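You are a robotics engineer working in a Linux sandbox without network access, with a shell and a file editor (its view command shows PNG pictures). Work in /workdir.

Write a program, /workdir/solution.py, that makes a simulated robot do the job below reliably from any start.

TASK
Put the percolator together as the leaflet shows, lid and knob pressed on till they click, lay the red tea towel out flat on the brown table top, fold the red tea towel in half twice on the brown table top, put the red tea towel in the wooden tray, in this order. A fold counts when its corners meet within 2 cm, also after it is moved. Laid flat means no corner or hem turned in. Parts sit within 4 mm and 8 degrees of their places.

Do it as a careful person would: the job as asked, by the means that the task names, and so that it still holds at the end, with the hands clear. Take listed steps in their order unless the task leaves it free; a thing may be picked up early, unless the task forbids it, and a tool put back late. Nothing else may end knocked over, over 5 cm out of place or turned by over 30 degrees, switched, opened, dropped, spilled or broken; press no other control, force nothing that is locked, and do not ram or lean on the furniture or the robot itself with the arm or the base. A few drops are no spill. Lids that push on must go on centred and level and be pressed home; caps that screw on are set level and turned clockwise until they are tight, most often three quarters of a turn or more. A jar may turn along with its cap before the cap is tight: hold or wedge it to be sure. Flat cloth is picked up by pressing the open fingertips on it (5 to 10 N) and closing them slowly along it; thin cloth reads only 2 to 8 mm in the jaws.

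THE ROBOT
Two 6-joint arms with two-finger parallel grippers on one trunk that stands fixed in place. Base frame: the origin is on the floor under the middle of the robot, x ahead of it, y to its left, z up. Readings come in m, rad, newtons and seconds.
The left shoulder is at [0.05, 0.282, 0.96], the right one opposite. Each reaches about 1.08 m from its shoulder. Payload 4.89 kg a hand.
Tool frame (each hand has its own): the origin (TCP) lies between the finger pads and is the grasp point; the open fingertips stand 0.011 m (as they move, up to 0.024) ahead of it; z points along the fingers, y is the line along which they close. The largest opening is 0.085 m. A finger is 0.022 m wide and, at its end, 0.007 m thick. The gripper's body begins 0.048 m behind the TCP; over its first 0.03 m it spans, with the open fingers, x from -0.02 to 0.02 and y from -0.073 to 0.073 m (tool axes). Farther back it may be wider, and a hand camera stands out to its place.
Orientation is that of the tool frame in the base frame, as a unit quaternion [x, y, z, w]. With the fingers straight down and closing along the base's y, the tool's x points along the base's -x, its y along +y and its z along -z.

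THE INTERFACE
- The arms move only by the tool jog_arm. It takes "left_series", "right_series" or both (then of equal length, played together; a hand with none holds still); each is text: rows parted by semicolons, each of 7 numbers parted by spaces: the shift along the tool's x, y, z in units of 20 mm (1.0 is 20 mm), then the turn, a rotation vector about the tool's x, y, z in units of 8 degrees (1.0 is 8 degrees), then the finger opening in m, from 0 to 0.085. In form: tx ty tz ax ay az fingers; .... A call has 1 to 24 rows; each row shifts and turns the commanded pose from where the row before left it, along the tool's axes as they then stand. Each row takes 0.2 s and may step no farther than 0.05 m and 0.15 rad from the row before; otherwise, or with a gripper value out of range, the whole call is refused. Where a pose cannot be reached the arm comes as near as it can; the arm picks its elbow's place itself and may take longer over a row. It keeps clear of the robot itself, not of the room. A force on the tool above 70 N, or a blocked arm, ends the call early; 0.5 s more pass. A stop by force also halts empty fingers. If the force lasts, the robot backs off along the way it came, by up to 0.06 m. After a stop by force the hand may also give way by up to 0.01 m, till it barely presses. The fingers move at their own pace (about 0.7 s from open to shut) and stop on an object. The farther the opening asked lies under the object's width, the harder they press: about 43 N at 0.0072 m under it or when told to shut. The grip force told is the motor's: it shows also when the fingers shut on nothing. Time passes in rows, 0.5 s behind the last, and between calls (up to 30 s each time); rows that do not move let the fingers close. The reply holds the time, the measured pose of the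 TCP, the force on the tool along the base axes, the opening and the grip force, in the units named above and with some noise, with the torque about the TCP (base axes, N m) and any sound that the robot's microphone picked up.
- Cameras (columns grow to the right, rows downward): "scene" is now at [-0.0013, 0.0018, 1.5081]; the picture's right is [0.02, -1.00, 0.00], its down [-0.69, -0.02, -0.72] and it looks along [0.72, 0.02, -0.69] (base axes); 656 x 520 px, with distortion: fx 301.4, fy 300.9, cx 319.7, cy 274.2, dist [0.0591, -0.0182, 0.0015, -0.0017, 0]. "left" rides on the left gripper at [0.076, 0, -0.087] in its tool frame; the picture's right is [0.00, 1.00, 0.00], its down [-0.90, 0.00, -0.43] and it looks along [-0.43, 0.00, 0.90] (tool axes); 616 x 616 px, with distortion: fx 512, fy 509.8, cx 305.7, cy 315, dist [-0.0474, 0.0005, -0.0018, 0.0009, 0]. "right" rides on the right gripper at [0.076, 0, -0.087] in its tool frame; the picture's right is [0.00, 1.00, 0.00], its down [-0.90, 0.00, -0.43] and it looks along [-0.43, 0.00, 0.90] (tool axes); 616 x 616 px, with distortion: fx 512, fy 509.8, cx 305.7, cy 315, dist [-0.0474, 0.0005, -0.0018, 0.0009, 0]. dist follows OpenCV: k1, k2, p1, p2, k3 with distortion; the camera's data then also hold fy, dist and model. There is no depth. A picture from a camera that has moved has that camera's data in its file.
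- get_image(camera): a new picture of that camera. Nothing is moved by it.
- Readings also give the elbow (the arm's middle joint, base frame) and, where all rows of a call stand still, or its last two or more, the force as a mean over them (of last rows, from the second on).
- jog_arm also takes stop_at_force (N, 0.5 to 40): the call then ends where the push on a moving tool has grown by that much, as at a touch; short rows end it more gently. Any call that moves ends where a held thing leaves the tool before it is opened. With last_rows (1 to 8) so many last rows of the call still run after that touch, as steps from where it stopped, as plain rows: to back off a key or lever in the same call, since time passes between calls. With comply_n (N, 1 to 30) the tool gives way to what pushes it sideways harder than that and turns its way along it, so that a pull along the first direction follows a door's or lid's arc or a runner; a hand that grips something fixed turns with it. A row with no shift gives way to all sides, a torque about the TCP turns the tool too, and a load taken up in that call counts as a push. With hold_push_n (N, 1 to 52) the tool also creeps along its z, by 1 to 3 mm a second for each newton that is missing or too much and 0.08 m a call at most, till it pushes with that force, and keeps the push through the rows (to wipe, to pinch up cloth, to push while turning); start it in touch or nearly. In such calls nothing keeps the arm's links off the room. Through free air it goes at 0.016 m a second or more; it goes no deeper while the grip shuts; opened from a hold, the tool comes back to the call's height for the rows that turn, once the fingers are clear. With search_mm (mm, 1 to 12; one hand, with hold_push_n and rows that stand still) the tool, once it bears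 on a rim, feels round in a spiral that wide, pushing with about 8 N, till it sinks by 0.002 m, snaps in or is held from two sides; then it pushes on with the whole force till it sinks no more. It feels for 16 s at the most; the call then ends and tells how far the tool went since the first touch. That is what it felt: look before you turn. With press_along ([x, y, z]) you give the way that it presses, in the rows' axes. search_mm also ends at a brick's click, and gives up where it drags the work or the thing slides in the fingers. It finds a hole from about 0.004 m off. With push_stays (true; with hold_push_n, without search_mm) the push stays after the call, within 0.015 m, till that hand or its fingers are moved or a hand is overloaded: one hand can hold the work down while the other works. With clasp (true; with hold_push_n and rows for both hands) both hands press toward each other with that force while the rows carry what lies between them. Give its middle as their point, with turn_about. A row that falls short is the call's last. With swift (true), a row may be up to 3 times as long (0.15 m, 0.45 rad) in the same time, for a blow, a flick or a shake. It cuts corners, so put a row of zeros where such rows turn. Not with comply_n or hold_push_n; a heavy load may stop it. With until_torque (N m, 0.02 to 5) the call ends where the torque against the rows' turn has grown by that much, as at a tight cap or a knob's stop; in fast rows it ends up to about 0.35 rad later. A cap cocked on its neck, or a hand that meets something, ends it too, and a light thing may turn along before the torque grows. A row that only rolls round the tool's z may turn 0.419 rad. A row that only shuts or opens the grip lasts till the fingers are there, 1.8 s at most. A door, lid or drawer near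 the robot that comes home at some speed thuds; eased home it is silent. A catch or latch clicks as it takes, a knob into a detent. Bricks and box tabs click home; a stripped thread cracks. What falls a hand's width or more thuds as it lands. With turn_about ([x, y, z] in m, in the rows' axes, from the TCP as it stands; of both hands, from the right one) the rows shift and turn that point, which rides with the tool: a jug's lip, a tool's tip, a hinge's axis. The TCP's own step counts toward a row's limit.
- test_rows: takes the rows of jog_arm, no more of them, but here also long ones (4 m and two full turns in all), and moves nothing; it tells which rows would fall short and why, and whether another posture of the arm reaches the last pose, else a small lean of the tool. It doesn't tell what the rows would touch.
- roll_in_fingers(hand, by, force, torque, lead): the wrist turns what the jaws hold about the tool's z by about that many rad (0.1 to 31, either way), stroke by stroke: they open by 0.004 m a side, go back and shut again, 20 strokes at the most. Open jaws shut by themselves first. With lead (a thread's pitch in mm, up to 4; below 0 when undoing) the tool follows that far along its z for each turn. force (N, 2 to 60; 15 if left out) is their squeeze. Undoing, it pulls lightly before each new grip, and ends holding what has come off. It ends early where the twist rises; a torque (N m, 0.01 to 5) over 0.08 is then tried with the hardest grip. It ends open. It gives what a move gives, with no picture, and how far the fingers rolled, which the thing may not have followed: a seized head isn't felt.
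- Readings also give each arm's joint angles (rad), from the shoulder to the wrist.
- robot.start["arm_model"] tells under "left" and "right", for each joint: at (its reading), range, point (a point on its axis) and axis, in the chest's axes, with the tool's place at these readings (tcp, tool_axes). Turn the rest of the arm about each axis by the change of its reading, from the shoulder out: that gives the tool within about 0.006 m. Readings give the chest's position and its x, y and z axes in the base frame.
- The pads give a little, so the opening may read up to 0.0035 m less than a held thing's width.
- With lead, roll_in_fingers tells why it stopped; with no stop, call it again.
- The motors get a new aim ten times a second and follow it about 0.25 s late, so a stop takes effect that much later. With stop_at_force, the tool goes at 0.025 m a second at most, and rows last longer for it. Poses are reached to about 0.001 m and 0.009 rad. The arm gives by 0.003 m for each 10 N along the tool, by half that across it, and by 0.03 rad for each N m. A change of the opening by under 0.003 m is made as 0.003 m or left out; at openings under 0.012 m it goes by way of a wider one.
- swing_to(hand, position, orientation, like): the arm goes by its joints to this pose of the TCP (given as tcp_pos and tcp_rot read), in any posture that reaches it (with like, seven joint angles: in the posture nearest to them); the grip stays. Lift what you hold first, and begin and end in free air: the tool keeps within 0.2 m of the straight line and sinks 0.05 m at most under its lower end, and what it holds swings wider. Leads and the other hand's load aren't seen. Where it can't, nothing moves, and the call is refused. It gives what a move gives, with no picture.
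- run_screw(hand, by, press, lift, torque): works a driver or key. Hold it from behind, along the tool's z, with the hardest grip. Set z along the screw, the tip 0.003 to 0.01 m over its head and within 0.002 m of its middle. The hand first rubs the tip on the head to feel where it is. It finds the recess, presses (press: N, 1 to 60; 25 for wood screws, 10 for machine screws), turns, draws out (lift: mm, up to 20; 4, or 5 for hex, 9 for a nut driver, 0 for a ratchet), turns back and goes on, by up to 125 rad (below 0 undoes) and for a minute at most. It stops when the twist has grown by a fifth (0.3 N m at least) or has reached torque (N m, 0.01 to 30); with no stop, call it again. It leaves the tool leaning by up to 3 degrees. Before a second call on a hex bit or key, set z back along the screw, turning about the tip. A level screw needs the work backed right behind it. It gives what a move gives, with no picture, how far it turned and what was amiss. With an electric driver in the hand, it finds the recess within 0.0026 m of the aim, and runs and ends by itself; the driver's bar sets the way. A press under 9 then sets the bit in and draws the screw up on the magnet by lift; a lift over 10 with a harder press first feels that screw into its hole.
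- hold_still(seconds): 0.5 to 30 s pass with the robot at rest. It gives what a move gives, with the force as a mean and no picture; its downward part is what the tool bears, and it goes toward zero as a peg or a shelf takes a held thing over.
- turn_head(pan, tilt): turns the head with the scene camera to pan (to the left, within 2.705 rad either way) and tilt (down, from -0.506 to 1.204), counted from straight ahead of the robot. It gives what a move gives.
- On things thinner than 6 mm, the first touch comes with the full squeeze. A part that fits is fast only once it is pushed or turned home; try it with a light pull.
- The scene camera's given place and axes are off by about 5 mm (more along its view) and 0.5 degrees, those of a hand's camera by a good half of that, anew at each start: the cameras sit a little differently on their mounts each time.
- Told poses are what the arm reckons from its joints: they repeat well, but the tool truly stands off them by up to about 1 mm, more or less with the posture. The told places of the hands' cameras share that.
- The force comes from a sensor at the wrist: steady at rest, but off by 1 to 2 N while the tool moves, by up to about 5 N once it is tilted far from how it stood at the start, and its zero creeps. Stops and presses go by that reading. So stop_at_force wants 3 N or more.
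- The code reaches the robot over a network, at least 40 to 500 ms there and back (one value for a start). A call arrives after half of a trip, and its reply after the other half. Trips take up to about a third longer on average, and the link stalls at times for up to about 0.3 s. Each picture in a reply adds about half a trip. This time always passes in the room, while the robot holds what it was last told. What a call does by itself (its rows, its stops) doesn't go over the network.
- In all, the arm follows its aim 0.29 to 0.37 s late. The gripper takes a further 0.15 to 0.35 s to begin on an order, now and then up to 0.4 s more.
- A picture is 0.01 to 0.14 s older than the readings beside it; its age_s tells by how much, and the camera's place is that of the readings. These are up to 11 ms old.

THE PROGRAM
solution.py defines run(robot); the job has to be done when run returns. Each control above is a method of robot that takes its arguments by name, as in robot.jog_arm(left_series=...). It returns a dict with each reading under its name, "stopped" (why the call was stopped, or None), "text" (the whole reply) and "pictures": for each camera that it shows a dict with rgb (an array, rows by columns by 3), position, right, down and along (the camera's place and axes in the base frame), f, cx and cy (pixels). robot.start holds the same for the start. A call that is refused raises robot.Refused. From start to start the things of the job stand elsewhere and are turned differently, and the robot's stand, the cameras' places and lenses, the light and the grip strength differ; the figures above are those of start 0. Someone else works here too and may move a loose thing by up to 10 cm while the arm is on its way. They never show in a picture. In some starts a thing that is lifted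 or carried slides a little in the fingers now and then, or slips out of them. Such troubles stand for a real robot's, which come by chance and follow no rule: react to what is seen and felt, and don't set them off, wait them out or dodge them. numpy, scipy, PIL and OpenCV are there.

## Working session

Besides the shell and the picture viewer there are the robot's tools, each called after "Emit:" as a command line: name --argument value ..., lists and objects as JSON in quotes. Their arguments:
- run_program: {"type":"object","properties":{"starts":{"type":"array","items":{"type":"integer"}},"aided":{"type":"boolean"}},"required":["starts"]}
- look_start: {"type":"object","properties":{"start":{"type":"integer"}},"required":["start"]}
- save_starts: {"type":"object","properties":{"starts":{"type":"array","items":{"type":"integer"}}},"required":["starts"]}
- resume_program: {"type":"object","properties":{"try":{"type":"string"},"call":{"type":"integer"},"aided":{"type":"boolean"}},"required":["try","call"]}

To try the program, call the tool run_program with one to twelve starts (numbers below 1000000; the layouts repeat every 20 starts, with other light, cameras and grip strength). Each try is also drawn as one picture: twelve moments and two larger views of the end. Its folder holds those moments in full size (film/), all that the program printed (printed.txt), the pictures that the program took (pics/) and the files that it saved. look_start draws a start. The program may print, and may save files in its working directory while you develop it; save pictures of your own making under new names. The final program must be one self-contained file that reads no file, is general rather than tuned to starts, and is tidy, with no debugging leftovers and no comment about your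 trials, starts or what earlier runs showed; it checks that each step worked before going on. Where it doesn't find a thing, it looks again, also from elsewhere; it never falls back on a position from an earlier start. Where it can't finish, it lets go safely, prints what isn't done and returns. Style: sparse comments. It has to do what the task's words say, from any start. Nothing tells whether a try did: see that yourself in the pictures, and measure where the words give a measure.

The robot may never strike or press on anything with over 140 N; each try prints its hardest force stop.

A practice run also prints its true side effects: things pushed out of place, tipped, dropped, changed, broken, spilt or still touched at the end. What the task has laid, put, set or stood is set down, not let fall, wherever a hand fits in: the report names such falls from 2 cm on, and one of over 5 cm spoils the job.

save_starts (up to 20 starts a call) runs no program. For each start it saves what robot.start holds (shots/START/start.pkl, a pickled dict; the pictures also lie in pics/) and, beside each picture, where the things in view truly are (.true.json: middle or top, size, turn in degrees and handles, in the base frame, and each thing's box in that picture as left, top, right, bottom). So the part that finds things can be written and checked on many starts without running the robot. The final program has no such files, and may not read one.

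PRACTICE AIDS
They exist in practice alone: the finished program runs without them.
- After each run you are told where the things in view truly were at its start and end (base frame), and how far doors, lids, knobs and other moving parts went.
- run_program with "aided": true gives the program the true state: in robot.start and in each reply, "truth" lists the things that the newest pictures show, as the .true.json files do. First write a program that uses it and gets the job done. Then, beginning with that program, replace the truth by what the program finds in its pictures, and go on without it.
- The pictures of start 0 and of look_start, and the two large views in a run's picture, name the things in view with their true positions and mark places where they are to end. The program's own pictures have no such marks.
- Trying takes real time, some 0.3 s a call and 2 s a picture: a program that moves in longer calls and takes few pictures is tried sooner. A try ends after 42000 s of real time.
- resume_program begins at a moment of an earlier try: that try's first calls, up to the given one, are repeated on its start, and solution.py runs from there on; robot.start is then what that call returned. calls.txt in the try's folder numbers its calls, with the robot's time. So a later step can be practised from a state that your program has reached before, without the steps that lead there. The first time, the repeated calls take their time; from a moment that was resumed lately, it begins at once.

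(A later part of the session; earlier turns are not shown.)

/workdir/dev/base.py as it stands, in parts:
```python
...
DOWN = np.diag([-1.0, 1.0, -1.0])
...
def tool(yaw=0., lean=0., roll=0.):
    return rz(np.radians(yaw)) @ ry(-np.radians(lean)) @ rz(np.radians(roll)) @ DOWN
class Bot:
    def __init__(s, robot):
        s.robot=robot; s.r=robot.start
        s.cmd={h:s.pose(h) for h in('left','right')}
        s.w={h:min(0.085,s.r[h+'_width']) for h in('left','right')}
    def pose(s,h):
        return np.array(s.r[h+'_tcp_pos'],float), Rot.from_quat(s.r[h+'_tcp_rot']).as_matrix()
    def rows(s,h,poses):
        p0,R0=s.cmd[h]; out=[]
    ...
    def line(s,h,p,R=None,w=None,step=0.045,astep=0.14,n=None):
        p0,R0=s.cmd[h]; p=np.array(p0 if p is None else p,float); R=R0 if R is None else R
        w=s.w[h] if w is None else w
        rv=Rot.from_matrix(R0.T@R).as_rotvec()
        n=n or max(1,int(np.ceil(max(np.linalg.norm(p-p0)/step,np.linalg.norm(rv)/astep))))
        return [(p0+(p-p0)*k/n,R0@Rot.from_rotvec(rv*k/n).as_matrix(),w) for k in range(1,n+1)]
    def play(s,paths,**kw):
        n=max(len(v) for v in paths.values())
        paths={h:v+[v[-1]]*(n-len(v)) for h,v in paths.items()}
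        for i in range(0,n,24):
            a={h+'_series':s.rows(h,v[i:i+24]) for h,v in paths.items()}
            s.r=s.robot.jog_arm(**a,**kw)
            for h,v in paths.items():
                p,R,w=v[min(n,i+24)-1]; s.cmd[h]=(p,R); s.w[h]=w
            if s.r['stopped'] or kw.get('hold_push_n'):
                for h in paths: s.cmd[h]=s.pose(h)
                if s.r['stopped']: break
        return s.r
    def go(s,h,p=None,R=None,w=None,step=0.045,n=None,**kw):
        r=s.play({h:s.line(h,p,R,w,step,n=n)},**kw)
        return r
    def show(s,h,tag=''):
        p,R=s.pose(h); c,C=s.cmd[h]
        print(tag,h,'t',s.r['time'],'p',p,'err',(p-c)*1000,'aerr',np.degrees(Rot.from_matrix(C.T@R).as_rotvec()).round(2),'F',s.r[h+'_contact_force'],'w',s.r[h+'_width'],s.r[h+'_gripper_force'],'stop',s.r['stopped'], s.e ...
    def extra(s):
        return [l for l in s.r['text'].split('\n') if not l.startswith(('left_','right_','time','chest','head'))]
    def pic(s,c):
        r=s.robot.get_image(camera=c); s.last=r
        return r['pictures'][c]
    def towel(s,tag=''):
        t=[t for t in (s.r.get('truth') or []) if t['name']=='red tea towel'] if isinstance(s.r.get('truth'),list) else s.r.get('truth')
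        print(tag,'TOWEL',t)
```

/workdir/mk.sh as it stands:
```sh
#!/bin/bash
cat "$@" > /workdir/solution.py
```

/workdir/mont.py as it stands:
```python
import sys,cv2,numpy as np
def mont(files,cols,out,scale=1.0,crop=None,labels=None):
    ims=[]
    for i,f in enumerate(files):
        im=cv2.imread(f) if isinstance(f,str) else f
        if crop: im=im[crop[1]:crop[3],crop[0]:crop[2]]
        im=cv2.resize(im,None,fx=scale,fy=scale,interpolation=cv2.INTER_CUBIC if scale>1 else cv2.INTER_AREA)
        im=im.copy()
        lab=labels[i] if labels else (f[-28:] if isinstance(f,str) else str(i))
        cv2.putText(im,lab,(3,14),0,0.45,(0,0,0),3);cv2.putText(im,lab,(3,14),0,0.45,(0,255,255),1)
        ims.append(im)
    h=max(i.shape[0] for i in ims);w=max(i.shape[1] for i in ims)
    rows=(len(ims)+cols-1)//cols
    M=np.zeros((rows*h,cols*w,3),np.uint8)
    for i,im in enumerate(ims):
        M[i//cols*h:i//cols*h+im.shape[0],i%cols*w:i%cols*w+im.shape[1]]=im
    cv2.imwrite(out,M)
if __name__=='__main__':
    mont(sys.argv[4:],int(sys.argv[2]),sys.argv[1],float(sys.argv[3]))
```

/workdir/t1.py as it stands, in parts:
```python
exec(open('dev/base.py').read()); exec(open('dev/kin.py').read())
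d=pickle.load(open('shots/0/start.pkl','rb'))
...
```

```bash
cd /workdir; python3 - <<'E'
s=open('dev/base.py').read()
i=s.index("    def show(s"); j=s.index("    def pic(s")
s=s[:i]+'''    def show(s,h,tag=''):
        p,R=s.pose(h); c,C=s.cmd[h]
        print(tag,h[0],'t',s.r['time'],p,'e',((p-c)*1000).round(1),'F',s.r[h+'_contact_force'],'w',s.r[h+'_width'],s.r[h+'_gripper_force'],(s.r['stopped'] or '')[:70], [e[:150] for e in s.extra()] or '')
    def extra(s):
        return [l for l in s.r['text'].split('\\n') if not l.startswith(('left_','right_','time','chest','head','left joints','right joints','stopped in'))]
'''+s[j:]
i=s.index("    def towel(s")
s=s[:i]+'''    def truth(s,name,r=None):
        for t in (r or s.last).get('truth') or []:
            if t['name']==name: return t
    def towel(s,cam,tag=''):
        s.pic(cam); t=s.truth('red tea towel')
        if t is None: print(tag,'no towel'); return None
        c=np.array(t['own_corners']); print(tag,'T',c.tolist(),t['lies_open'],t['top_z']); return c
'''
open('dev/base.py','w').write(s)
E
cat > dev/e3.py <<'E'
def pinch(b,h,xy,R,w0,push=7,n=8):
    b.go(h,[*xy,0.80],R,w0)
    b.go(h,[*xy,0.772])
    b.go(h,[*xy,0.752],step=0.005,stop_at_force=4); b.show(h,'touch')
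    p,R=b.cmd[h]
    b.play({h:[(p,R,w0)]*3+[(p,R,w0*(1-k/n)) for k in range(1,n+1)]+[(p,R,0)]*2},hold_push_n=push); b.show(h,'pinch')
def run(robot):
    b=Bot(robot)
    t=b.truth('red tea towel',robot.start); c=np.array(t['centre'])
    v=int(round(c[0]*1000))%2
    b.play({'right':b.line('right',[0.55,-0.25,1.05],tool(0,0)),'left':b.line('left',[c[0],c[1],0.83],tool(0,10),0.06)})
    b.go('left',[c[0],c[1],0.772]); 
    b.go('left',w=0.0,n=1); b.show('left')
    b.go('left',[0.72,0.12,1.12],tool(0,0)); 
    k=b.towel('scene','hang'); i=k[:,2].argmin(); p=b.cmd['left'][0]; L=p[2]-k[i,2]
    p1=p+np.array([0.70,0.12,0.745])-k[i]
    b.go('left',p1)
    b.go('left',[p1[0]+L*0.85,p1[1],0.785],tool(0,15),step=0.035)
    b.go('left',w=0.06,n=1)
    b.go('left',b.cmd['left'][0]+[-0.03,0,0.08])
    b.go('left',[0.72,0.12,1.0],tool(0,0))
    k=b.towel('left','laid')
    d=k.mean(0)[:2]-k[i,:2]; d/=np.linalg.norm(d); yaw=np.degrees(np.arctan2(d[1],d[0]))
    print('variant',v,yaw)
    b.play({'left':b.line('left',[0.66,0.40,1.0],tool(-60,40)),'right':b.line('right',[*k[i,:2],0.86],tool(yaw+90*v,0),0.035)})
    b.pic('right')
    pinch(b,'right',k[i,:2]+d*0.018,tool(yaw+90*v,0),0.035)
    b.pic('right')
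    b.go('right',b.cmd['right'][0]+[0,0,0.05]); b.pic('right')
    b.go('right',[0.70,0.08,1.2]); b.show('right')
    b.go('left',[0.62,0.35,1.0],tool(-60,65))
    b.towel('left','hang1')
    b.go('right',R=tool(yaw+90*v-90,0))
    k=b.towel('left','hang2')
    p=b.cmd['right'][0]; j=k[:,2].argmin();  L=p[2]-k[j,2]
    b.go('left',[0.6,0.42,1.05],tool(-30,30))
    b.go('right',[0.80,0.08,0.745+L],tool(yaw+90*v-90,0))
    b.go('right',[0.95,0.10,0.745+L],tool(20,35)@DOWN@tool(yaw+90*v-90,0))
    b.go('right',[0.95-L*0.9,0.08,0.78],tool(yaw+90*v-90,0),step=0.035)
    b.go('right',w=0.04,n=1)
    b.go('right',b.cmd['right'][0]+[0,0,0.06])
    b.go('right',[0.72,0.08,1.0],tool(0,0),0.085)
    b.towel('right','laid2')
E
./mk.sh dev/base.py dev/e3.py
```

```text
(no output)
```

Emit:
run_program --starts '[1,5,9,12]' --aided true

```text
start 1: the program ran to its end; ended at 56 s after 33 calls; force stops 0; side effects: none; picture: runs/004_start1/film.png
truly, at the start (base frame, m): percolator pot middle [0.89, -0.154, 0.802], turned 15.0 degrees; pump stem middle [0.679, -0.368, 0.798], turned 80.0 degrees; grounds basket middle [0.731, -0.15, 0.759], turned -109.0 degrees; spreader disc middle [0.725, -0.057, 0.747], turned 97.0 degrees; percolator lid middle [0.926, -0.351, 0.754], turned 108.0 degrees; lid knob middle [0.683, -0.253, 0.753], turned 30.0 degrees; red tea towel middle [0.915, 0.123, 0.758], its own corners [[0.814, 0.126, 0.741], [0.916, 0.17, 0.741], [1.091, 0.172, 0.741], [0.908, 0.026, 0.741]], 29% lying open; brown table top top [0.91, 0.1, 0.74], turned -90.0 degrees; wooden tray inside top [0.926, 0.482, 0.744], turned -87.0 degrees
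truly, at the end (base frame, m): percolator pot middle [0.89, -0.154, 0.802], turned 15.0 degrees; pump stem middle [0.679, -0.368, 0.798], turned 80.0 degrees; grounds basket middle [0.731, -0.15, 0.759], turned -109.0 degrees; spreader disc middle [0.725, -0.057, 0.747], turned 97.0 degrees; lid knob middle [0.683, -0.253, 0.753], turned 30.0 degrees; red tea towel middle [0.641, 0.026, 0.754], its own corners [[0.631, 0.067, 0.741], [0.595, -0.042, 0.741], [0.75, 0.148, 0.746], [0.697, 0.155, 0.75]], 26% lying open; brown table top top [0.91, 0.1, 0.74], turned -90.0 degrees; wooden tray inside top [0.926, 0.482, 0.744], turned -87.0 degrees; wooden tray middle [0.926, 0.482, 0.755], turned -87.0 degrees
 l t 6.7 [0.9157 0.1225 0.7781] e [ 0.7 -0.5  6.1] F [-1.5, 1.1, 10.1] w 0.0072 37.9  
hang T [[0.646, 0.148, 0.939], [0.756, 0.143, 1.003], [0.794, 0.134, 0.934], [0.695, 0.118, 1.022]] 0.15 1.129
laid T [[0.587, 0.173, 0.743], [0.743, 0.125, 0.742], [0.729, 0.111, 0.741], [0.743, 0.064, 0.741]] 0.24 0.8
variant 1 165.72748661559967
touch r t 24.9 [0.712  0.1154 0.7663] e [0. 0. 0.] F [0.3, -0.4, 1.4] w 0.0356 0.1 stopped in row 4 (right hand): the force on the tool changed by as muc 
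pinch r t 35.3 [0.712  0.1158 0.7669] e [0. 0. 0.] F [-0.6, -1.7, 7.8] w 0.004 13.3  
 r t 39.1 [0.7011 0.0857 1.1322] e [  1.1   5.7 -67.8] F [-0.2, -0.3, -0.6] w 0.004 12.3  ['right hand out of reach, approached as far as the arm can: row 8 (row 8: joint 3 at its end (1 is at the shoulder); short by 0.022 m and 0.0 rad)']
hang1 T [[0.669, 0.134, 0.968], [0.706, 0.101, 1.087], [0.761, 0.107, 0.809], [0.685, 0.103, 0.829]] 0.1 1.125
hang2 T [[0.71, 0.142, 0.968], [0.716, 0.092, 1.087], [0.752, 0.055, 0.808], [0.698, 0.106, 0.83]] 0.1 1.126
laid2 T [[0.631, 0.067, 0.741], [0.595, -0.042, 0.741], [0.75, 0.148, 0.746], [0.697, 0.155, 0.75]] 0.26 0.795

start 5: the program ran to its end; ended at 60 s after 33 calls; force stops 0; side effects: perc towel on the floor; picture: runs/004_start5/film.png
truly, at the start (base frame, m): percolator pot middle [0.889, -0.167, 0.802], turned 92.0 degrees; pump stem middle [0.784, -0.289, 0.798], turned 32.0 degrees; grounds basket middle [0.84, -0.382, 0.759], turned 159.0 degrees; spreader disc middle [0.778, -0.124, 0.747], turned -76.0 degrees; percolator lid middle [0.657, -0.331, 0.754], turned -34.0 degrees; lid knob middle [0.963, -0.406, 0.753], turned -41.0 degrees; red tea towel middle [0.813, 0.149, 0.758], its own corners [[0.742, 0.189, 0.741], [0.839, 0.172, 0.741], [0.982, 0.119, 0.741], [0.779, 0.081, 0.741]], 25% lying open; wooden tray inside top [0.859, 0.425, 0.744], turned -59.0 degrees; wooden tray middle [0.859, 0.425, 0.755], turned -59.0 degrees
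truly, at the end (base frame, m): percolator pot middle [0.889, -0.167, 0.802], turned 92.0 degrees; spreader disc middle [0.778, -0.124, 0.747], turned -76.0 degrees; percolator lid middle [0.657, -0.331, 0.754], turned -34.0 degrees; red tea towel middle [0.594, 0.112, 0.015], its own corners [[0.651, 0.116, 0.001], [0.56, 0.204, 0.006], [0.416, 0.174, 0.002], [0.634, 0.14, 0.019]], 27% lying open; brown table top top [0.91, 0.1, 0.74], turned -90.0 degrees; wooden tray inside top [0.859, 0.425, 0.744], turned -59.0 degrees; wooden tray middle [0.859, 0.425, 0.755], turned -59.0 degrees
 l t 6.8 [0.8131 0.1483 0.7763] e [ 0.1 -0.7  4.3] F [1.2, 0.0, 9.2] w 0.0075 35.4  
hang T [[0.674, 0.175, 0.962], [0.703, 0.095, 1.006], [0.799, 0.136, 0.966], [0.69, 0.078, 1.013]] 0.15 1.127
laid T [[0.769, 0.107, 0.743], [0.837, 0.023, 0.742], [0.867, 0.072, 0.741], [0.848, -0.005, 0.741]] 0.21 0.796
variant 1 -43.31531568210375
touch r t 27.9 [0.7823 0.0944 0.7676] e [0. 0. 0.] F [-0.2, -0.1, 2.4] w 0.0357 0.3 stopped in row 4 (right hand): the force on the tool changed by as muc 
pinch r t 33.9 [0.7823 0.0947 0.7664] e [0. 0. 0.] F [-1.7, 0.4, 7.3] w 0.0015 46.8  
 r t 38.6 [0.7173 0.0839 1.1107] e [ 17.3   3.9 -89.3] F [0.2, -0.3, -0.6] w 0.0015 46.0  ['right hand out of reach, approached as far as the arm can: row 8 (row 8: joint 3 at its end (1 is at the shoulder); short by 0.044 m and 0.0 rad)']
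hang1 T [[0.7, 0.097, 0.977], [0.734, 0.132, 0.841], [0.765, 0.085, 0.741], [0.658, 0.014, 0.836]] 0.11 1.097
hang2 T [[0.728, 0.106, 0.979], [0.782, 0.074, 0.844], [0.735, 0.043, 0.741], [0.653, 0.08, 0.82]] 0.1 1.098
laid2 T [[0.651, 0.116, 0.001], [0.56, 0.204, 0.006], [0.416, 0.174, 0.002], [0.634, 0.14, 0.019]] 0.27 0.059

start 9: the program ran to its end; ended at 68 s after 33 calls; force stops 0; side effects: none; picture: runs/004_start9/film.png
truly, at the start (base frame, m): percolator pot middle [0.875, -0.143, 0.802], turned 93.0 degrees; pump stem middle [0.672, -0.382, 0.798], turned 155.0 degrees; grounds basket middle [0.832, -0.284, 0.759], turned -178.0 degrees; spreader disc middle [0.722, -0.273, 0.747], turned -79.0 degrees; percolator lid middle [0.872, -0.426, 0.754], turned -130.0 degrees; lid knob middle [0.746, -0.072, 0.753], turned 176.0 degrees; red tea towel middle [0.894, 0.124, 0.76], its own corners [[0.819, 0.128, 0.741], [0.908, 0.166, 0.742], [1.039, 0.19, 0.741], [0.897, 0.03, 0.741]], 25% lying open; brown table top top [0.91, 0.1, 0.74], turned -90.0 degrees; wooden tray inside top [0.867, 0.333, 0.744], turned -89.0 degrees
truly, at the end (base frame, m): percolator pot middle [0.875, -0.143, 0.802], turned 93.0 degrees; pump stem middle [0.672, -0.382, 0.798], turned 155.0 degrees; grounds basket middle [0.832, -0.284, 0.759], turned -178.0 degrees; spreader disc middle [0.722, -0.273, 0.747], turned -79.0 degrees; percolator lid middle [0.872, -0.426, 0.754], turned -130.0 degrees; lid knob middle [0.746, -0.072, 0.753], turned 176.0 degrees; red tea towel middle [0.885, 0.097, 0.759], its own corners [[0.744, 0.101, 0.741], [0.888, 0.152, 0.741], [0.916, 0.14, 0.741], [0.874, 0.026, 0.741]], 24% lying open; brown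 table top top [0.91, 0.1, 0.74], turned -90.0 degrees; wooden tray inside top [0.867, 0.333, 0.744], turned -89.0 degrees; wooden tray middle [0.867, 0.333, 0.755], turned -89.0 degrees
 l t 9.9 [0.8945 0.1224 0.7793] e [ 0.5 -1.6  7.3] F [-1.3, -2.6, 12.2] w 0.0101 43.8  
hang T [[0.635, 0.145, 0.986], [0.74, 0.152, 1.058], [0.801, 0.175, 0.99], [0.715, 0.089, 1.002]] 0.17 1.134
laid T [[0.745, 0.11, 0.741], [0.889, 0.151, 0.741], [0.916, 0.14, 0.741], [0.874, 0.026, 0.741]] 0.24 0.802
variant 0 -1.677099993430281
touch r t 32.0 [0.7625 0.1095 0.7659] e [0. 0. 0.] F [-0.8, -0.4, 1.7] w 0.0347 0.2 stopped in row 4 (right hand): the force on the tool changed by as muc 
pinch r t 37.5 [0.7632 0.1099 0.7661] e [0. 0. 0.] F [-0.7, 1.3, 6.7] w 0.0 37.5  
 r t 42.5 [0.7136 0.0869 1.1134] e [ 13.6   6.9 -86.6] F [0.1, -0.1, 0.2] w 0.0 37.5  ['right hand out of reach, approached as far as the arm can: row 8 (row 8: joint 3 at its end (1 is at the shoulder); short by 0.042 m and 0.0 rad)']
hang1 T [[0.744, 0.101, 0.741], [0.888, 0.152, 0.741], [0.916, 0.14, 0.741], [0.874, 0.026, 0.741]] 0.24 0.798
hang2 T [[0.744, 0.101, 0.741], [0.888, 0.152, 0.741], [0.916, 0.14, 0.741], [0.874, 0.026, 0.741]] 0.24 0.798
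laid2 T [[0.744, 0.101, 0.741], [0.888, 0.152, 0.741], [0.916, 0.14, 0.741], [0.874, 0.026, 0.741]] 0.24 0.798

start 12: the program ran to its end; ended at 56 s after 33 calls; force stops 0; side effects: perc towel on the floor; picture: runs/004_start12/film.png
truly, at the start (base frame, m): percolator pot middle [0.906, -0.162, 0.802], turned -8.0 degrees; pump stem middle [0.942, -0.294, 0.798], turned 150.0 degrees; grounds basket middle [0.794, -0.286, 0.759], turned 161.0 degrees; spreader disc middle [0.751, -0.18, 0.747], turned -73.0 degrees; percolator lid middle [0.683, -0.287, 0.754], turned -166.0 degrees; lid knob middle [0.848, -0.389, 0.753], turned 48.0 degrees; red tea towel middle [0.842, 0.127, 0.758], its own corners [[0.746, 0.125, 0.744], [0.837, 0.179, 0.747], [0.995, 0.202, 0.741], [0.849, 0.03, 0.742]], 30% lying open; brown table top top [0.91, 0.1, 0.74], turned -90.0 degrees; wooden tray inside top [0.938, 0.429, 0.744], turned -63.0 degrees; wooden tray middle [0.938, 0.429, 0.755], turned -63.0 degrees
truly, at the end (base frame, m): percolator pot middle [0.906, -0.162, 0.802], turned -8.0 degrees; pump stem middle [0.942, -0.294, 0.798], turned 150.0 degrees; grounds basket middle [0.794, -0.286, 0.759], turned 161.0 degrees; percolator lid middle [0.683, -0.287, 0.754], turned -166.0 degrees; lid knob middle [0.848, -0.389, 0.753], turned 48.0 degrees; red tea towel middle [0.635, 0.049, 0.024], its own corners [[0.66, 0.148, 0.007], [0.594, 0.07, 0.001], [0.595, 0.158, 0.001], [0.7, 0.012, 0.001]], 14% lying open; brown table top top [0.91, 0.1, 0.74], turned -90.0 degrees; wooden tray inside top [0.938, 0.429, 0.744], turned -63.0 degrees
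 l t 6.6 [0.8423 0.1258 0.7746] e [ 0.3 -1.2  2.6] F [-0.1, 0.3, 4.5] w 0.0036 49.1  
hang T [[0.662, 0.07, 0.954], [0.701, 0.123, 0.985], [0.776, 0.157, 0.921], [0.697, 0.06, 0.994]] 0.15 1.131
laid T [[0.649, 0.03, 0.747], [0.744, 0.092, 0.741], [0.734, 0.121, 0.741], [0.766, 0.008, 0.747]] 0.24 0.791
variant 0 -100.45625059223093
touch r t 25.1 [0.731  0.1038 0.7697] e [0. 0. 0.] F [-0.2, -0.4, 3.1] w 0.0351 0.1 stopped in row 4 (right hand): the force on the tool changed by as muc 
pinch r t 33.7 [0.7314 0.1038 0.7696] e [0. 0. 0.] F [1.4, -0.6, 6.5] w 0.0021 14.8  
 r t 37.6 [0.7045 0.0821 1.1328] e [  4.5   2.1 -67.2] F [0.3, -0.4, -0.5] w 0.0021 15.2  ['right hand out of reach, approached as far as the arm can: row 8 (row 8: joint 3 at its end (1 is at the shoulder); short by 0.022 m and 0.0 rad)']
hang1 T [[0.697, 0.071, 0.992], [0.695, 0.142, 0.986], [0.669, 0.08, 0.758], [0.672, 0.035, 0.761]] 0.12 1.116
hang2 T [[0.691, 0.077, 0.992], [0.741, 0.129, 0.986], [0.687, 0.093, 0.755], [0.66, 0.055, 0.76]] 0.12 1.115
laid2 T [[0.66, 0.148, 0.007], [0.594, 0.07, 0.001], [0.595, 0.158, 0.001], [0.7, 0.012, 0.001]] 0.14 0.08
```

```bash
cd /workdir; ls runs; for d in $(ls -d runs/* | tail -4); do cat $d/printed.txt | cut -c1-300; done;  python3 mont.py v/a.png 8 0.4 $(for d in $(ls -d runs/* | tail -4); do ls $d/pics/*.png | grep -v 000_; done)
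```

```text
002_start0
003_start18
004_start1
004_start12
004_start5
004_start9
 l t 6.7 [0.9157 0.1225 0.7781] e [ 0.7 -0.5  6.1] F [-1.5, 1.1, 10.1] w 0.0072 37.9  
hang T [[0.646, 0.148, 0.939], [0.756, 0.143, 1.003], [0.794, 0.134, 0.934], [0.695, 0.118, 1.022]] 0.15 1.129
laid T [[0.587, 0.173, 0.743], [0.743, 0.125, 0.742], [0.729, 0.111, 0.741], [0.743, 0.064, 0.741]] 0.24 0.8
variant 1 165.72748661559967
touch r t 24.9 [0.712  0.1154 0.7663] e [0. 0. 0.] F [0.3, -0.4, 1.4] w 0.0356 0.1 stopped in row 4 (right hand): the force on the tool changed by as muc 
pinch r t 35.3 [0.712  0.1158 0.7669] e [0. 0. 0.] F [-0.6, -1.7, 7.8] w 0.004 13.3  
 r t 39.1 [0.7011 0.0857 1.1322] e [  1.1   5.7 -67.8] F [-0.2, -0.3, -0.6] w 0.004 12.3  ['right hand out of reach, approached as far as the arm can: row 8 (row 8: joint 3 at its end (1 is at the shoulder); short by 0.022 m and 0.0 rad)']
hang1 T [[0.669, 0.134, 0.968], [0.706, 0.101, 1.087], [0.761, 0.107, 0.809], [0.685, 0.103, 0.829]] 0.1 1.125
hang2 T [[0.71, 0.142, 0.968], [0.716, 0.092, 1.087], [0.752, 0.055, 0.808], [0.698, 0.106, 0.83]] 0.1 1.126
laid2 T [[0.631, 0.067, 0.741], [0.595, -0.042, 0.741], [0.75, 0.148, 0.746], [0.697, 0.155, 0.75]] 0.26 0.795
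 l t 6.6 [0.8423 0.1258 0.7746] e [ 0.3 -1.2  2.6] F [-0.1, 0.3, 4.5] w 0.0036 49.1  
hang T [[0.662, 0.07, 0.954], [0.701, 0.123, 0.985], [0.776, 0.157, 0.921], [0.697, 0.06, 0.994]] 0.15 1.131
laid T [[0.649, 0.03, 0.747], [0.744, 0.092, 0.741], [0.734, 0.121, 0.741], [0.766, 0.008, 0.747]] 0.24 0.791
variant 0 -100.45625059223093
touch r t 25.1 [0.731  0.1038 0.7697] e [0. 0. 0.] F [-0.2, -0.4, 3.1] w 0.0351 0.1 stopped in row 4 (right hand): the force on the tool changed by as muc 
pinch r t 33.7 [0.7314 0.1038 0.7696] e [0. 0. 0.] F [1.4, -0.6, 6.5] w 0.0021 14.8  
 r t 37.6 [0.7045 0.0821 1.1328] e [  4.5   2.1 -67.2] F [0.3, -0.4, -0.5] w 0.0021 15.2  ['right hand out of reach, approached as far as the arm can: row 8 (row 8: joint 3 at its end (1 is at the shoulder); short by 0.022 m and 0.0 rad)']
hang1 T [[0.697, 0.071, 0.992], [0.695, 0.142, 0.986], [0.669, 0.08, 0.758], [0.672, 0.035, 0.761]] 0.12 1.116
hang2 T [[0.691, 0.077, 0.992], [0.741, 0.129, 0.986], [0.687, 0.093, 0.755], [0.66, 0.055, 0.76]] 0.12 1.115
laid2 T [[0.66, 0.148, 0.007], [0.594, 0.07, 0.001], [0.595, 0.158, 0.001], [0.7, 0.012, 0.001]] 0.14 0.08
 l t 6.8 [0.8131 0.1483 0.7763] e [ 0.1 -0.7  4.3] F [1.2, 0.0, 9.2] w 0.0075 35.4  
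hang T [[0.674, 0.175, 0.962], [0.703, 0.095, 1.006], [0.799, 0.136, 0.966], [0.69, 0.078, 1.013]] 0.15 1.127
laid T [[0.769, 0.107, 0.743], [0.837, 0.023, 0.742], [0.867, 0.072, 0.741], [0.848, -0.005, 0.741]] 0.21 0.796
variant 1 -43.31531568210375
touch r t 27.9 [0.7823 0.0944 0.7676] e [0. 0. 0.] F [-0.2, -0.1, 2.4] w 0.0357 0.3 stopped in row 4 (right hand): the force on the tool changed by as muc 
pinch r t 33.9 [0.7823 0.0947 0.7664] e [0. 0. 0.] F [-1.7, 0.4, 7.3] w 0.0015 46.8  
 r t 38.6 [0.7173 0.0839 1.1107] e [ 17.3   3.9 -89.3] F [0.2, -0.3, -0.6] w 0.0015 46.0  ['right hand out of reach, approached as far as the arm can: row 8 (row 8: joint 3 at its end (1 is at the shoulder); short by 0.044 m and 0.0 rad)']
hang1 T [[0.7, 0.097, 0.977], [0.734, 0.132, 0.841], [0.765, 0.085, 0.741], [0.658, 0.014, 0.836]] 0.11 1.097
hang2 T [[0.728, 0.106, 0.979], [0.782, 0.074, 0.844], [0.735, 0.043, 0.741], [0.653, 0.08, 0.82]] 0.1 1.098
laid2 T [[0.651, 0.116, 0.001], [0.56, 0.204, 0.006], [0.416, 0.174, 0.002], [0.634, 0.14, 0.019]] 0.27 0.059
 l t 9.9 [0.8945 0.1224 0.7793] e [ 0.5 -1.6  7.3] F [-1.3, -2.6, 12.2] w 0.0101 43.8  
hang T [[0.635, 0.145, 0.986], [0.74, 0.152, 1.058], [0.801, 0.175, 0.99], [0.715, 0.089, 1.002]] 0.17 1.134
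laid T [[0.745, 0.11, 0.741], [0.889, 0.151, 0.741], [0.916, 0.14, 0.741], [0.874, 0.026, 0.741]] 0.24 0.802
variant 0 -1.677099993430281
touch r t 32.0 [0.7625 0.1095 0.7659] e [0. 0. 0.] F [-0.8, -0.4, 1.7] w 0.0347 0.2 stopped in row 4 (right hand): the force on the tool changed by as muc 
pinch r t 37.5 [0.7632 0.1099 0.7661] e [0. 0. 0.] F [-0.7, 1.3, 6.7] w 0.0 37.5  
 r t 42.5 [0.7136 0.0869 1.1134] e [ 13.6   6.9 -86.6] F [0.1, -0.1, 0.2] w 0.0 37.5  ['right hand out of reach, approached as far as the arm can: row 8 (row 8: joint 3 at its end (1 is at the shoulder); short by 0.042 m and 0.0 rad)']
hang1 T [[0.744, 0.101, 0.741], [0.888, 0.152, 0.741], [0.916, 0.14, 0.741], [0.874, 0.026, 0.741]] 0.24 0.798
hang2 T [[0.744, 0.101, 0.741], [0.888, 0.152, 0.741], [0.916, 0.14, 0.741], [0.874, 0.026, 0.741]] 0.24 0.798
laid2 T [[0.744, 0.101, 0.741], [0.888, 0.152, 0.741], [0.916, 0.14, 0.741], [0.874, 0.026, 0.741]] 0.24 0.798
```

View /workdir/v/a.png

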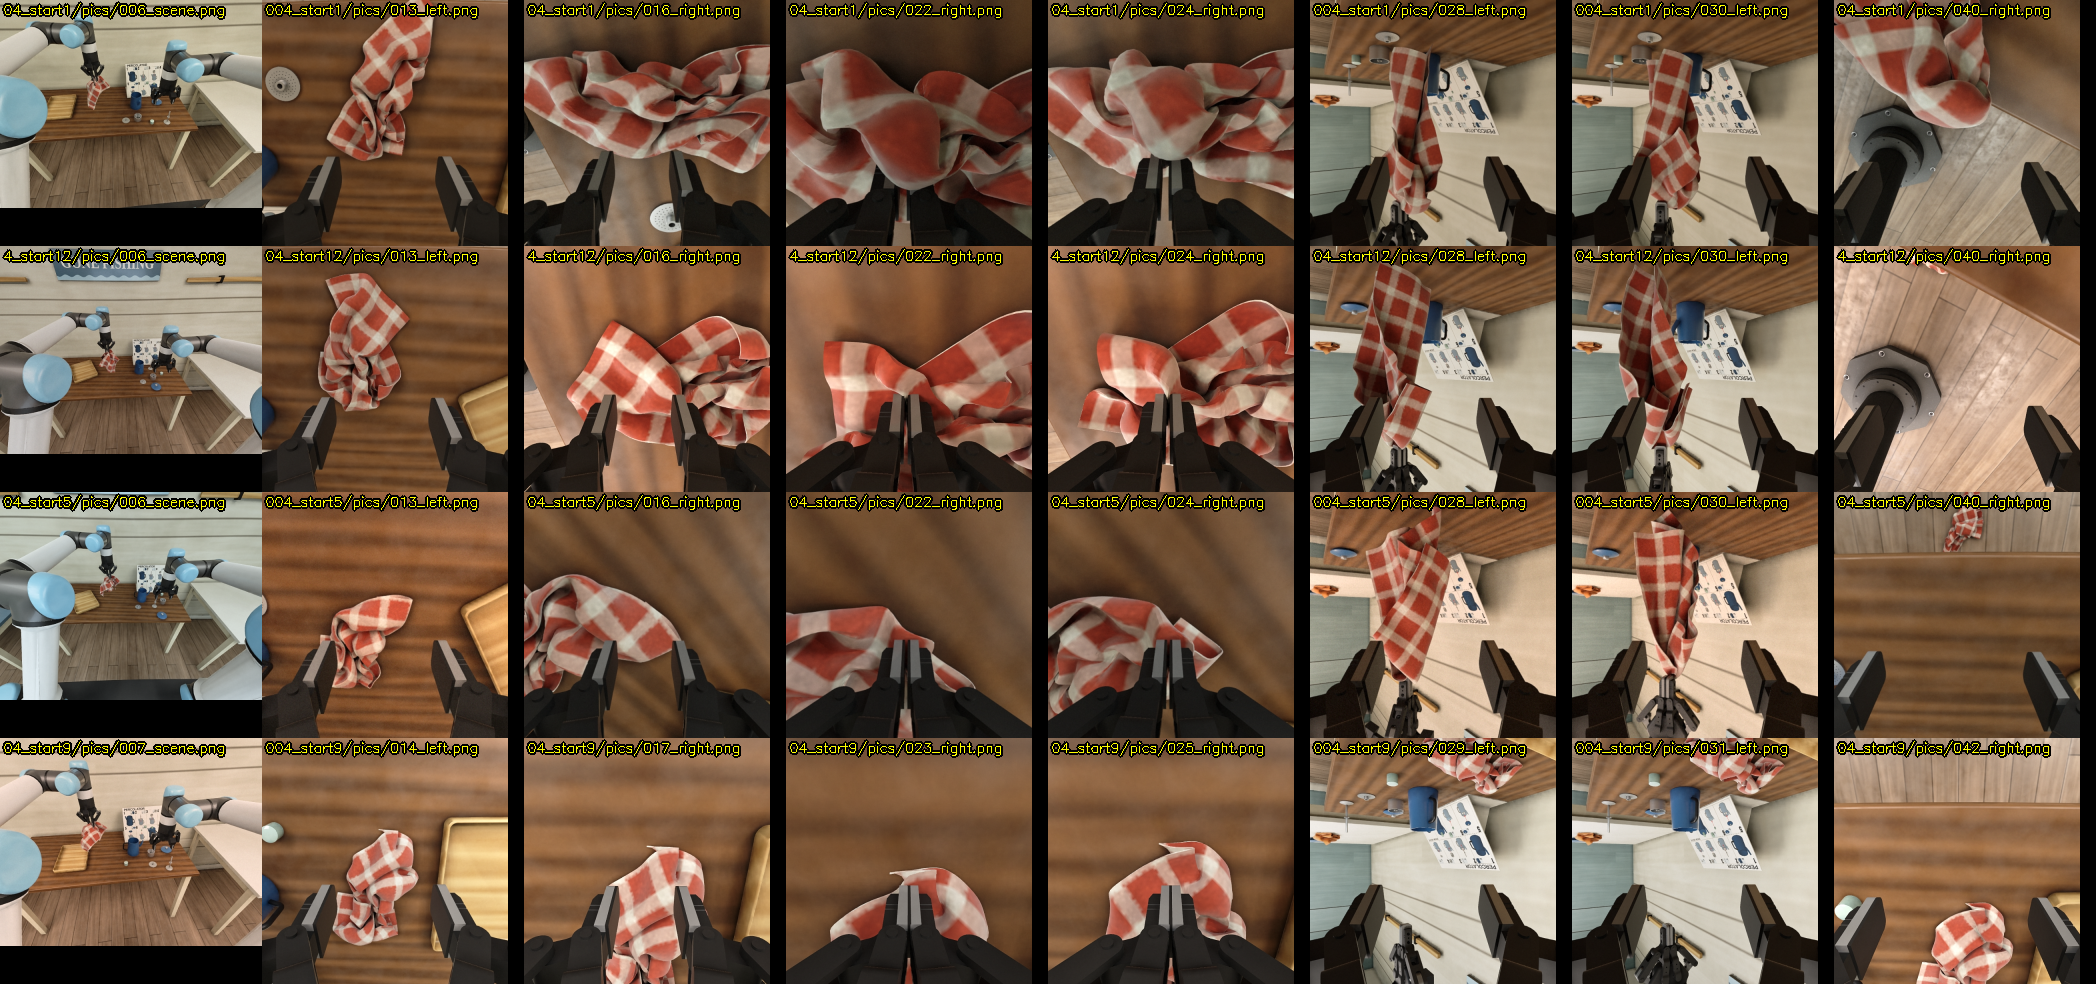

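```bash
cd /workdir; python3 - <<'E'
s=open('dev/base.py').read()
s=s.replace("class Bot:","""_log=open('log.txt','w')
def log(*a): print(*a,file=_log,flush=True)
class Bot:""")
s=s.replace("print(tag,","log(tag,")
s=s.replace("            for h,v in paths.items():\n                p,R,w=v[min(n,i+24)-1]","            if s.extra(): log('!!',s.r['time'],[e[:200] for e in s.extra()])\n            for h,v in paths.items():\n                p,R,w=v[min(n,i+24)-1]")
s=s.replace(", [e[:150] for e in s.extra()] or '')",")")
s=s.replace("if s.r['stopped'] or kw.get('hold_push_n'):","if s.r['stopped'] or kw.get('hold_push_n') or 'out of reach' in s.r['text']:")
s+='''    def both(s,L,Rr,step=0.045,**kw):
        a=s.line('left',*L,step=step); c=s.line('right',*Rr,step=step); n=max(len(a),len(c))
        return s.play({'left':s.line('left',*L,n=n),'right':s.line('right',*Rr,n=n)},**kw)
    def wait(s,t): s.r=s.robot.hold_still(seconds=t)
'''
open('dev/base.py','w').write(s)
E
cat > dev/e4.py <<'E'
def run(robot):
    b=Bot(robot)
    t=b.truth('red tea towel',robot.start); c=np.array(t['centre']); k=np.array(t['own_corners'])
    g=k[0]*0.55+c*0.45
    b.both(([0.55,0.38,1.05],tool(-30,40)),([g[0],g[1],0.84],tool(20,20),0.06))
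    b.go('right',[g[0],g[1],0.773])
    b.go('right',w=0.0,n=1); b.show('right')
    b.both(([0.56,0.33,0.98],tool(-45,75)),([0.76,0.12,1.18],tool(25,45)))
    b.wait(0.5)
    k=b.towel('left','hang'); i=k[:,2].argmin(); p=b.cmd['right'][0]
    tip=np.array([0.76,0.14,0.92]); R=tool(-45,80)
    b.both((tip-R[:,2]*0.12,R),(p+tip-k[i],None))
    b.wait(0.5)
    k=b.towel('left','pre')
    b.go('left',k[i]+[0,0,0.014]-R[:,2]*0.008); b.pic('left')
    b.go('left',w=0,n=1); b.show('left','air'); b.pic('left')
    D=np.linalg.norm(b.cmd['left'][0]-b.cmd['right'][0]); log('D',D)
    e=np.array([0.45,-0.9,0]); e/=np.linalg.norm(e)
    pl=np.array([0.72,0.18,1.12])
    b.both((pl,tool(-55,10)),(pl+e*min(D*0.85,0.25),tool(20,50)))
    b.towel('scene','level')
    b.go('right',w=0.085,n=1)
    b.go('right',b.cmd['right'][0]-b.cmd['right'][1][:,2]*0.08)
    b.both(([0.72,0.18,1.22],tool(-55,0)),([0.56,-0.12,0.99],tool(58,65)))
    for a in range(-150,151,43):
        b.go('left',R=tool(a,0)); b.wait(0.5); b.towel('right','v%d'%a)
E
./mk.sh dev/base.py dev/e4.py
```

```text
(no output)
```

Emit:
run_program --starts '[1,5,9,12]' --aided true

```text
start 1: the program ran to its end; ended at 50 s after 39 calls; force stops 0; side effects: perc towel is still touched; picture: runs/005_start1/film.png
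truly, at the start (base frame, m): percolator pot middle [0.89, -0.154, 0.802], turned 15.0 degrees; pump stem middle [0.679, -0.368, 0.798], turned 80.0 degrees; grounds basket middle [0.731, -0.15, 0.759], turned -109.0 degrees; spreader disc middle [0.725, -0.057, 0.747], turned 97.0 degrees; percolator lid middle [0.926, -0.351, 0.754], turned 108.0 degrees; lid knob middle [0.683, -0.253, 0.753], turned 30.0 degrees; red tea towel middle [0.915, 0.123, 0.758], its own corners [[0.814, 0.126, 0.741], [0.916, 0.17, 0.741], [1.091, 0.172, 0.741], [0.908, 0.026, 0.741]], 29% lying open; brown table top top [0.91, 0.1, 0.74], turned -90.0 degrees; wooden tray inside top [0.926, 0.482, 0.744], turned -87.0 degrees
truly, at the end (base frame, m): percolator pot middle [0.89, -0.154, 0.802], turned 15.0 degrees; pump stem middle [0.679, -0.368, 0.798], turned 80.0 degrees; grounds basket middle [0.731, -0.15, 0.759], turned -109.0 degrees; spreader disc middle [0.725, -0.057, 0.747], turned 97.0 degrees; percolator lid middle [0.926, -0.351, 0.754], turned 108.0 degrees; lid knob middle [0.683, -0.253, 0.753], turned 30.0 degrees; red tea towel middle [0.724, 0.197, 0.98], its own corners [[0.749, 0.106, 0.851], [0.691, 0.235, 0.756], [0.735, 0.155, 0.955], [0.724, 0.168, 1.202]], 12% lying open; brown table top top [0.91, 0.1, 0.74], turned -90.0 degrees; wooden tray inside top [0.926, 0.482, 0.744], turned -87.0 degrees

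start 5: the program ran to its end; ended at 64 s after 39 calls; force stops 0; side effects: perc towel is still touched; picture: runs/005_start5/film.png
truly, at the start (base frame, m): percolator pot middle [0.889, -0.167, 0.802], turned 92.0 degrees; pump stem middle [0.784, -0.289, 0.798], turned 32.0 degrees; grounds basket middle [0.84, -0.382, 0.759], turned 159.0 degrees; spreader disc middle [0.778, -0.124, 0.747], turned -76.0 degrees; percolator lid middle [0.657, -0.331, 0.754], turned -34.0 degrees; lid knob middle [0.963, -0.406, 0.753], turned -41.0 degrees; red tea towel middle [0.813, 0.149, 0.758], its own corners [[0.742, 0.189, 0.741], [0.839, 0.172, 0.741], [0.982, 0.119, 0.741], [0.779, 0.081, 0.741]], 25% lying open; wooden tray inside top [0.859, 0.425, 0.744], turned -59.0 degrees; wooden tray middle [0.859, 0.425, 0.755], turned -59.0 degrees
truly, at the end (base frame, m): percolator pot middle [0.889, -0.167, 0.802], turned 92.0 degrees; grounds basket middle [0.84, -0.382, 0.759], turned 159.0 degrees; spreader disc middle [0.778, -0.124, 0.747], turned -76.0 degrees; percolator lid middle [0.657, -0.331, 0.754], turned -34.0 degrees; lid knob middle [0.963, -0.406, 0.753], turned -41.0 degrees; red tea towel middle [0.715, 0.208, 0.966], its own corners [[0.775, 0.251, 0.741], [0.727, 0.175, 0.835], [0.723, 0.169, 1.209], [0.735, 0.172, 0.948]], 10% lying open; brown table top top [0.91, 0.1, 0.74], turned -90.0 degrees; wooden tray inside top [0.859, 0.425, 0.744], turned -59.0 degrees

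start 9: the program ran to its end; ended at 60 s after 39 calls; force stops 0; side effects: perc towel is still touched; picture: runs/005_start9/film.png
truly, at the start (base frame, m): percolator pot middle [0.875, -0.143, 0.802], turned 93.0 degrees; pump stem middle [0.672, -0.382, 0.798], turned 155.0 degrees; grounds basket middle [0.832, -0.284, 0.759], turned -178.0 degrees; spreader disc middle [0.722, -0.273, 0.747], turned -79.0 degrees; percolator lid middle [0.872, -0.426, 0.754], turned -130.0 degrees; lid knob middle [0.746, -0.072, 0.753], turned 176.0 degrees; red tea towel middle [0.894, 0.124, 0.76], its own corners [[0.819, 0.128, 0.741], [0.908, 0.166, 0.742], [1.039, 0.19, 0.741], [0.897, 0.03, 0.741]], 25% lying open; brown table top top [0.91, 0.1, 0.74], turned -90.0 degrees; wooden tray inside top [0.867, 0.333, 0.744], turned -89.0 degrees
truly, at the end (base frame, m): percolator pot middle [0.875, -0.143, 0.802], turned 93.0 degrees; pump stem middle [0.672, -0.382, 0.798], turned 155.0 degrees; grounds basket middle [0.832, -0.284, 0.759], turned -178.0 degrees; spreader disc middle [0.722, -0.273, 0.747], turned -79.0 degrees; percolator lid middle [0.872, -0.426, 0.754], turned -130.0 degrees; lid knob middle [0.746, -0.072, 0.753], turned 176.0 degrees; red tea towel middle [0.722, 0.197, 0.98], its own corners [[0.67, 0.106, 0.857], [0.769, 0.213, 0.76], [0.744, 0.175, 0.959], [0.724, 0.168, 1.211]], 15% lying open; brown table top top [0.91, 0.1, 0.74], turned -90.0 degrees

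start 12: the program ran to its end; ended at 54 s after 39 calls; force stops 0; side effects: perc towel is still touched; picture: runs/005_start12/film.png
truly, at the start (base frame, m): percolator pot middle [0.906, -0.162, 0.802], turned -8.0 degrees; pump stem middle [0.942, -0.294, 0.798], turned 150.0 degrees; grounds basket middle [0.794, -0.286, 0.759], turned 161.0 degrees; spreader disc middle [0.751, -0.18, 0.747], turned -73.0 degrees; percolator lid middle [0.683, -0.287, 0.754], turned -166.0 degrees; lid knob middle [0.848, -0.389, 0.753], turned 48.0 degrees; red tea towel middle [0.842, 0.127, 0.758], its own corners [[0.746, 0.125, 0.744], [0.837, 0.179, 0.747], [0.995, 0.202, 0.741], [0.849, 0.03, 0.742]], 30% lying open; brown table top top [0.91, 0.1, 0.74], turned -90.0 degrees; wooden tray inside top [0.938, 0.429, 0.744], turned -63.0 degrees; wooden tray middle [0.938, 0.429, 0.755], turned -63.0 degrees
truly, at the end (base frame, m): percolator pot middle [0.906, -0.162, 0.802], turned -8.0 degrees; pump stem middle [0.942, -0.294, 0.798], turned 150.0 degrees; grounds basket middle [0.794, -0.286, 0.759], turned 161.0 degrees; percolator lid middle [0.683, -0.287, 0.754], turned -166.0 degrees; lid knob middle [0.848, -0.389, 0.753], turned 48.0 degrees; red tea towel middle [0.721, 0.197, 1.007], its own corners [[0.717, 0.103, 0.846], [0.793, 0.202, 0.818], [0.719, 0.179, 1.195], [0.723, 0.173, 1.188]], 10% lying open; brown table top top [0.91, 0.1, 0.74], turned -90.0 degrees; wooden tray inside top [0.938, 0.429, 0.744], turned -63.0 degrees
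```

```bash
cd /workdir; cat > last.sh <<'E'
#!/bin/bash
n=$(ls runs | sed 's/_.*//' | sort -n | tail -1); ls -d runs/${1:-$n}_* | sort -V
E
chmod +x last.sh; for d in $(./last.sh); do echo $d; cat $d/log.txt | cut -c1-200 | head -12; done;  python3 mont.py v/a.png 7 0.45 $(for d in $(./last.sh); do ls $d/pics/*.png | grep -v 000_; ls $d/pics/000_scene.png; done)
```

```text
runs/005_start1
 r t 7.1 [0.8593 0.1245 0.7736] e [-0.2 -0.2  0.6] F [-0.7, -0.6, 3.0] w 0.0052 42.6 
hang T [[0.721, 0.157, 1.071], [0.792, 0.209, 1.091], [0.844, 0.18, 0.966], [0.812, 0.132, 0.938]] 0.12 1.199
pre T [[0.669, 0.165, 1.053], [0.738, 0.217, 1.073], [0.793, 0.188, 0.948], [0.762, 0.14, 0.92]] 0.13 1.181
air l t 17.6 [0.7571 0.1456 0.9356] e [0.7 0.  0.2] F [-0.4, 2.4, -1.1] w 0.002 42.5 
D 0.2323931467973529
level T [[0.74, 0.039, 1.018], [0.754, 0.06, 1.119], [0.849, 0.068, 0.912], [0.715, 0.188, 1.101]] 0.16 1.141
v-150 T [[0.793, 0.188, 0.855], [0.657, 0.16, 0.759], [0.749, 0.188, 0.958], [0.731, 0.186, 1.203]] 0.12 1.222
v-107 T [[0.759, 0.246, 0.856], [0.7, 0.119, 0.76], [0.731, 0.21, 0.959], [0.724, 0.192, 1.203]] 0.12 1.222
v-64 T [[0.705, 0.254, 0.855], [0.748, 0.121, 0.759], [0.709, 0.207, 0.957], [0.715, 0.191, 1.203]] 0.11 1.221
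v-21 T [[0.655, 0.219, 0.854], [0.781, 0.157, 0.758], [0.694, 0.191, 0.957], [0.709, 0.184, 1.203]] 0.12 1.221
v22 T [[0.646, 0.157, 0.853], [0.778, 0.208, 0.757], [0.695, 0.168, 0.956], [0.709, 0.175, 1.203]] 0.12 1.219
v65 T [[0.688, 0.107, 0.852], [0.74, 0.24, 0.757], [0.712, 0.153, 0.955], [0.715, 0.169, 1.202]] 0.12 1.218
runs/005_start5
 r t 12.3 [0.7734 0.1706 0.7754] e [-0.6 -0.4  2.4] F [0.9, -0.2, 4.0] w 0.0048 31.7 
hang T [[0.775, 0.148, 1.038], [0.856, 0.105, 1.136], [0.802, 0.168, 0.908], [0.76, 0.095, 0.911]] 0.11 1.197
pre T [[0.733, 0.12, 1.05], [0.814, 0.076, 1.148], [0.758, 0.138, 0.92], [0.718, 0.065, 0.923]] 0.11 1.209
air l t 26.4 [0.7527 0.1444 0.9358] e [0.3 0.8 0.4] F [-0.9, -0.7, 5.2] w 0.0015 46.7 
D 0.26399627135560394
level T [[0.783, 0.106, 1.101], [0.903, -0.033, 1.064], [0.714, 0.189, 1.106], [0.743, 0.059, 0.876]] 0.18 1.139
v-150 T [[0.648, 0.18, 0.741], [0.719, 0.191, 0.837], [0.73, 0.186, 1.209], [0.719, 0.198, 0.948]] 0.1 1.214
v-107 T [[0.643, 0.151, 0.741], [0.714, 0.188, 0.837], [0.724, 0.192, 1.209], [0.71, 0.194, 0.949]] 0.1 1.215
v-64 T [[0.686, 0.094, 0.741], [0.711, 0.18, 0.836], [0.715, 0.191, 1.209], [0.703, 0.183, 0.948]] 0.1 1.214
v-21 T [[0.749, 0.094, 0.741], [0.713, 0.175, 0.835], [0.709, 0.184, 1.209], [0.705, 0.171, 0.948]] 0.1 1.214
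v22 T [[0.8, 0.137, 0.741], [0.719, 0.172, 0.836], [0.709, 0.176, 1.209], [0.716, 0.164, 0.949]] 0.1 1.214
v65 T [[0.808, 0.199, 0.741], [0.724, 0.173, 0.835], [0.715, 0.17, 1.209], [0.727, 0.165, 0.948]] 0.1 1.214
runs/005_start9
 r t 8.1 [0.8525 0.1256 0.7753] e [-0.2 -0.6  2.3] F [0.0, -0.7, 5.1] w 0.0068 30.1 
hang T [[0.752, 0.111, 1.018], [0.771, 0.176, 1.161], [0.833, 0.211, 0.985], [0.806, 0.08, 0.94]] 0.12 1.2
pre T [[0.707, 0.172, 0.998], [0.725, 0.237, 1.141], [0.789, 0.27, 0.964], [0.762, 0.143, 0.92]] 0.12 1.18
air l t 21.0 [0.7568 0.1481 0.9358] e [ 0.4 -0.5  0.4] F [-4.2, 2.5, -0.8] w 0.0016 47.1 
D 0.23073368376273365
level T [[0.789, 0.072, 1.012], [0.829, 0.065, 1.108], [0.879, 0.096, 0.932], [0.714, 0.189, 1.107]] 0.18 1.145
v-150 T [[0.801, 0.155, 0.859], [0.658, 0.205, 0.762], [0.714, 0.191, 0.96], [0.732, 0.186, 1.21]] 0.15 1.224
v-107 T [[0.799, 0.213, 0.859], [0.654, 0.164, 0.761], [0.707, 0.188, 0.959], [0.724, 0.191, 1.21]] 0.15 1.223
v-64 T [[0.748, 0.263, 0.859], [0.68, 0.124, 0.76], [0.699, 0.178, 0.96], [0.715, 0.19, 1.211]] 0.15 1.223
v-21 T [[0.689, 0.262, 0.858], [0.727, 0.112, 0.759], [0.704, 0.164, 0.959], [0.709, 0.183, 1.211]] 0.15 1.222
v22 T [[0.641, 0.219, 0.858], [0.771, 0.134, 0.759], [0.719, 0.156, 0.96], [0.71, 0.175, 1.211]] 0.15 1.223
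v65 T [[0.634, 0.16, 0.857], [0.787, 0.181, 0.758], [0.736, 0.161, 0.959], [0.716, 0.169, 1.211]] 0.15 1.222
runs/005_start12
 r t 9.5 [0.7894 0.1264 0.7746] e [0.2 0.5 1.6] F [0.1, 0.3, 4.8] w 0.0083 33.9 
hang T [[0.7, 0.122, 1.046], [0.814, 0.169, 1.145], [0.822, 0.14, 0.934], [0.81, 0.131, 0.923]] 0.11 1.2
pre T [[0.65, 0.132, 1.044], [0.764, 0.177, 1.142], [0.778, 0.146, 0.932], [0.763, 0.139, 0.921]] 0.11 1.198
air l t 21.8 [0.7574 0.1449 0.9362] e [-0.   0.3 -0.2] F [1.7, 1.8, 3.2] w 0.0021 48.8 
D 0.24573468550193206
level T [[0.744, 0.045, 1.007], [0.861, 0.046, 1.106], [0.721, 0.179, 1.095], [0.717, 0.184, 1.088]] 0.19 1.141
v-150 T [[0.801, 0.197, 0.845], [0.7, 0.235, 0.819], [0.722, 0.18, 1.196], [0.729, 0.186, 1.189]] 0.09 1.21
v-107 T [[0.768, 0.249, 0.846], [0.661, 0.206, 0.82], [0.721, 0.182, 1.196], [0.721, 0.19, 1.189]] 0.09 1.21
v-64 T [[0.696, 0.261, 0.847], [0.658, 0.15, 0.82], [0.719, 0.182, 1.196], [0.715, 0.187, 1.189]] 0.09 1.21
v-21 T [[0.651, 0.231, 0.848], [0.689, 0.118, 0.819], [0.718, 0.181, 1.196], [0.711, 0.182, 1.189]] 0.1 1.21
v22 T [[0.642, 0.189, 0.847], [0.737, 0.109, 0.819], [0.718, 0.179, 1.195], [0.712, 0.175, 1.188]] 0.1 1.21
v65 T [[0.663, 0.124, 0.847], [0.785, 0.146, 0.818], [0.719, 0.179, 1.195], [0.718, 0.172, 1.188]] 0.1 1.21
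```

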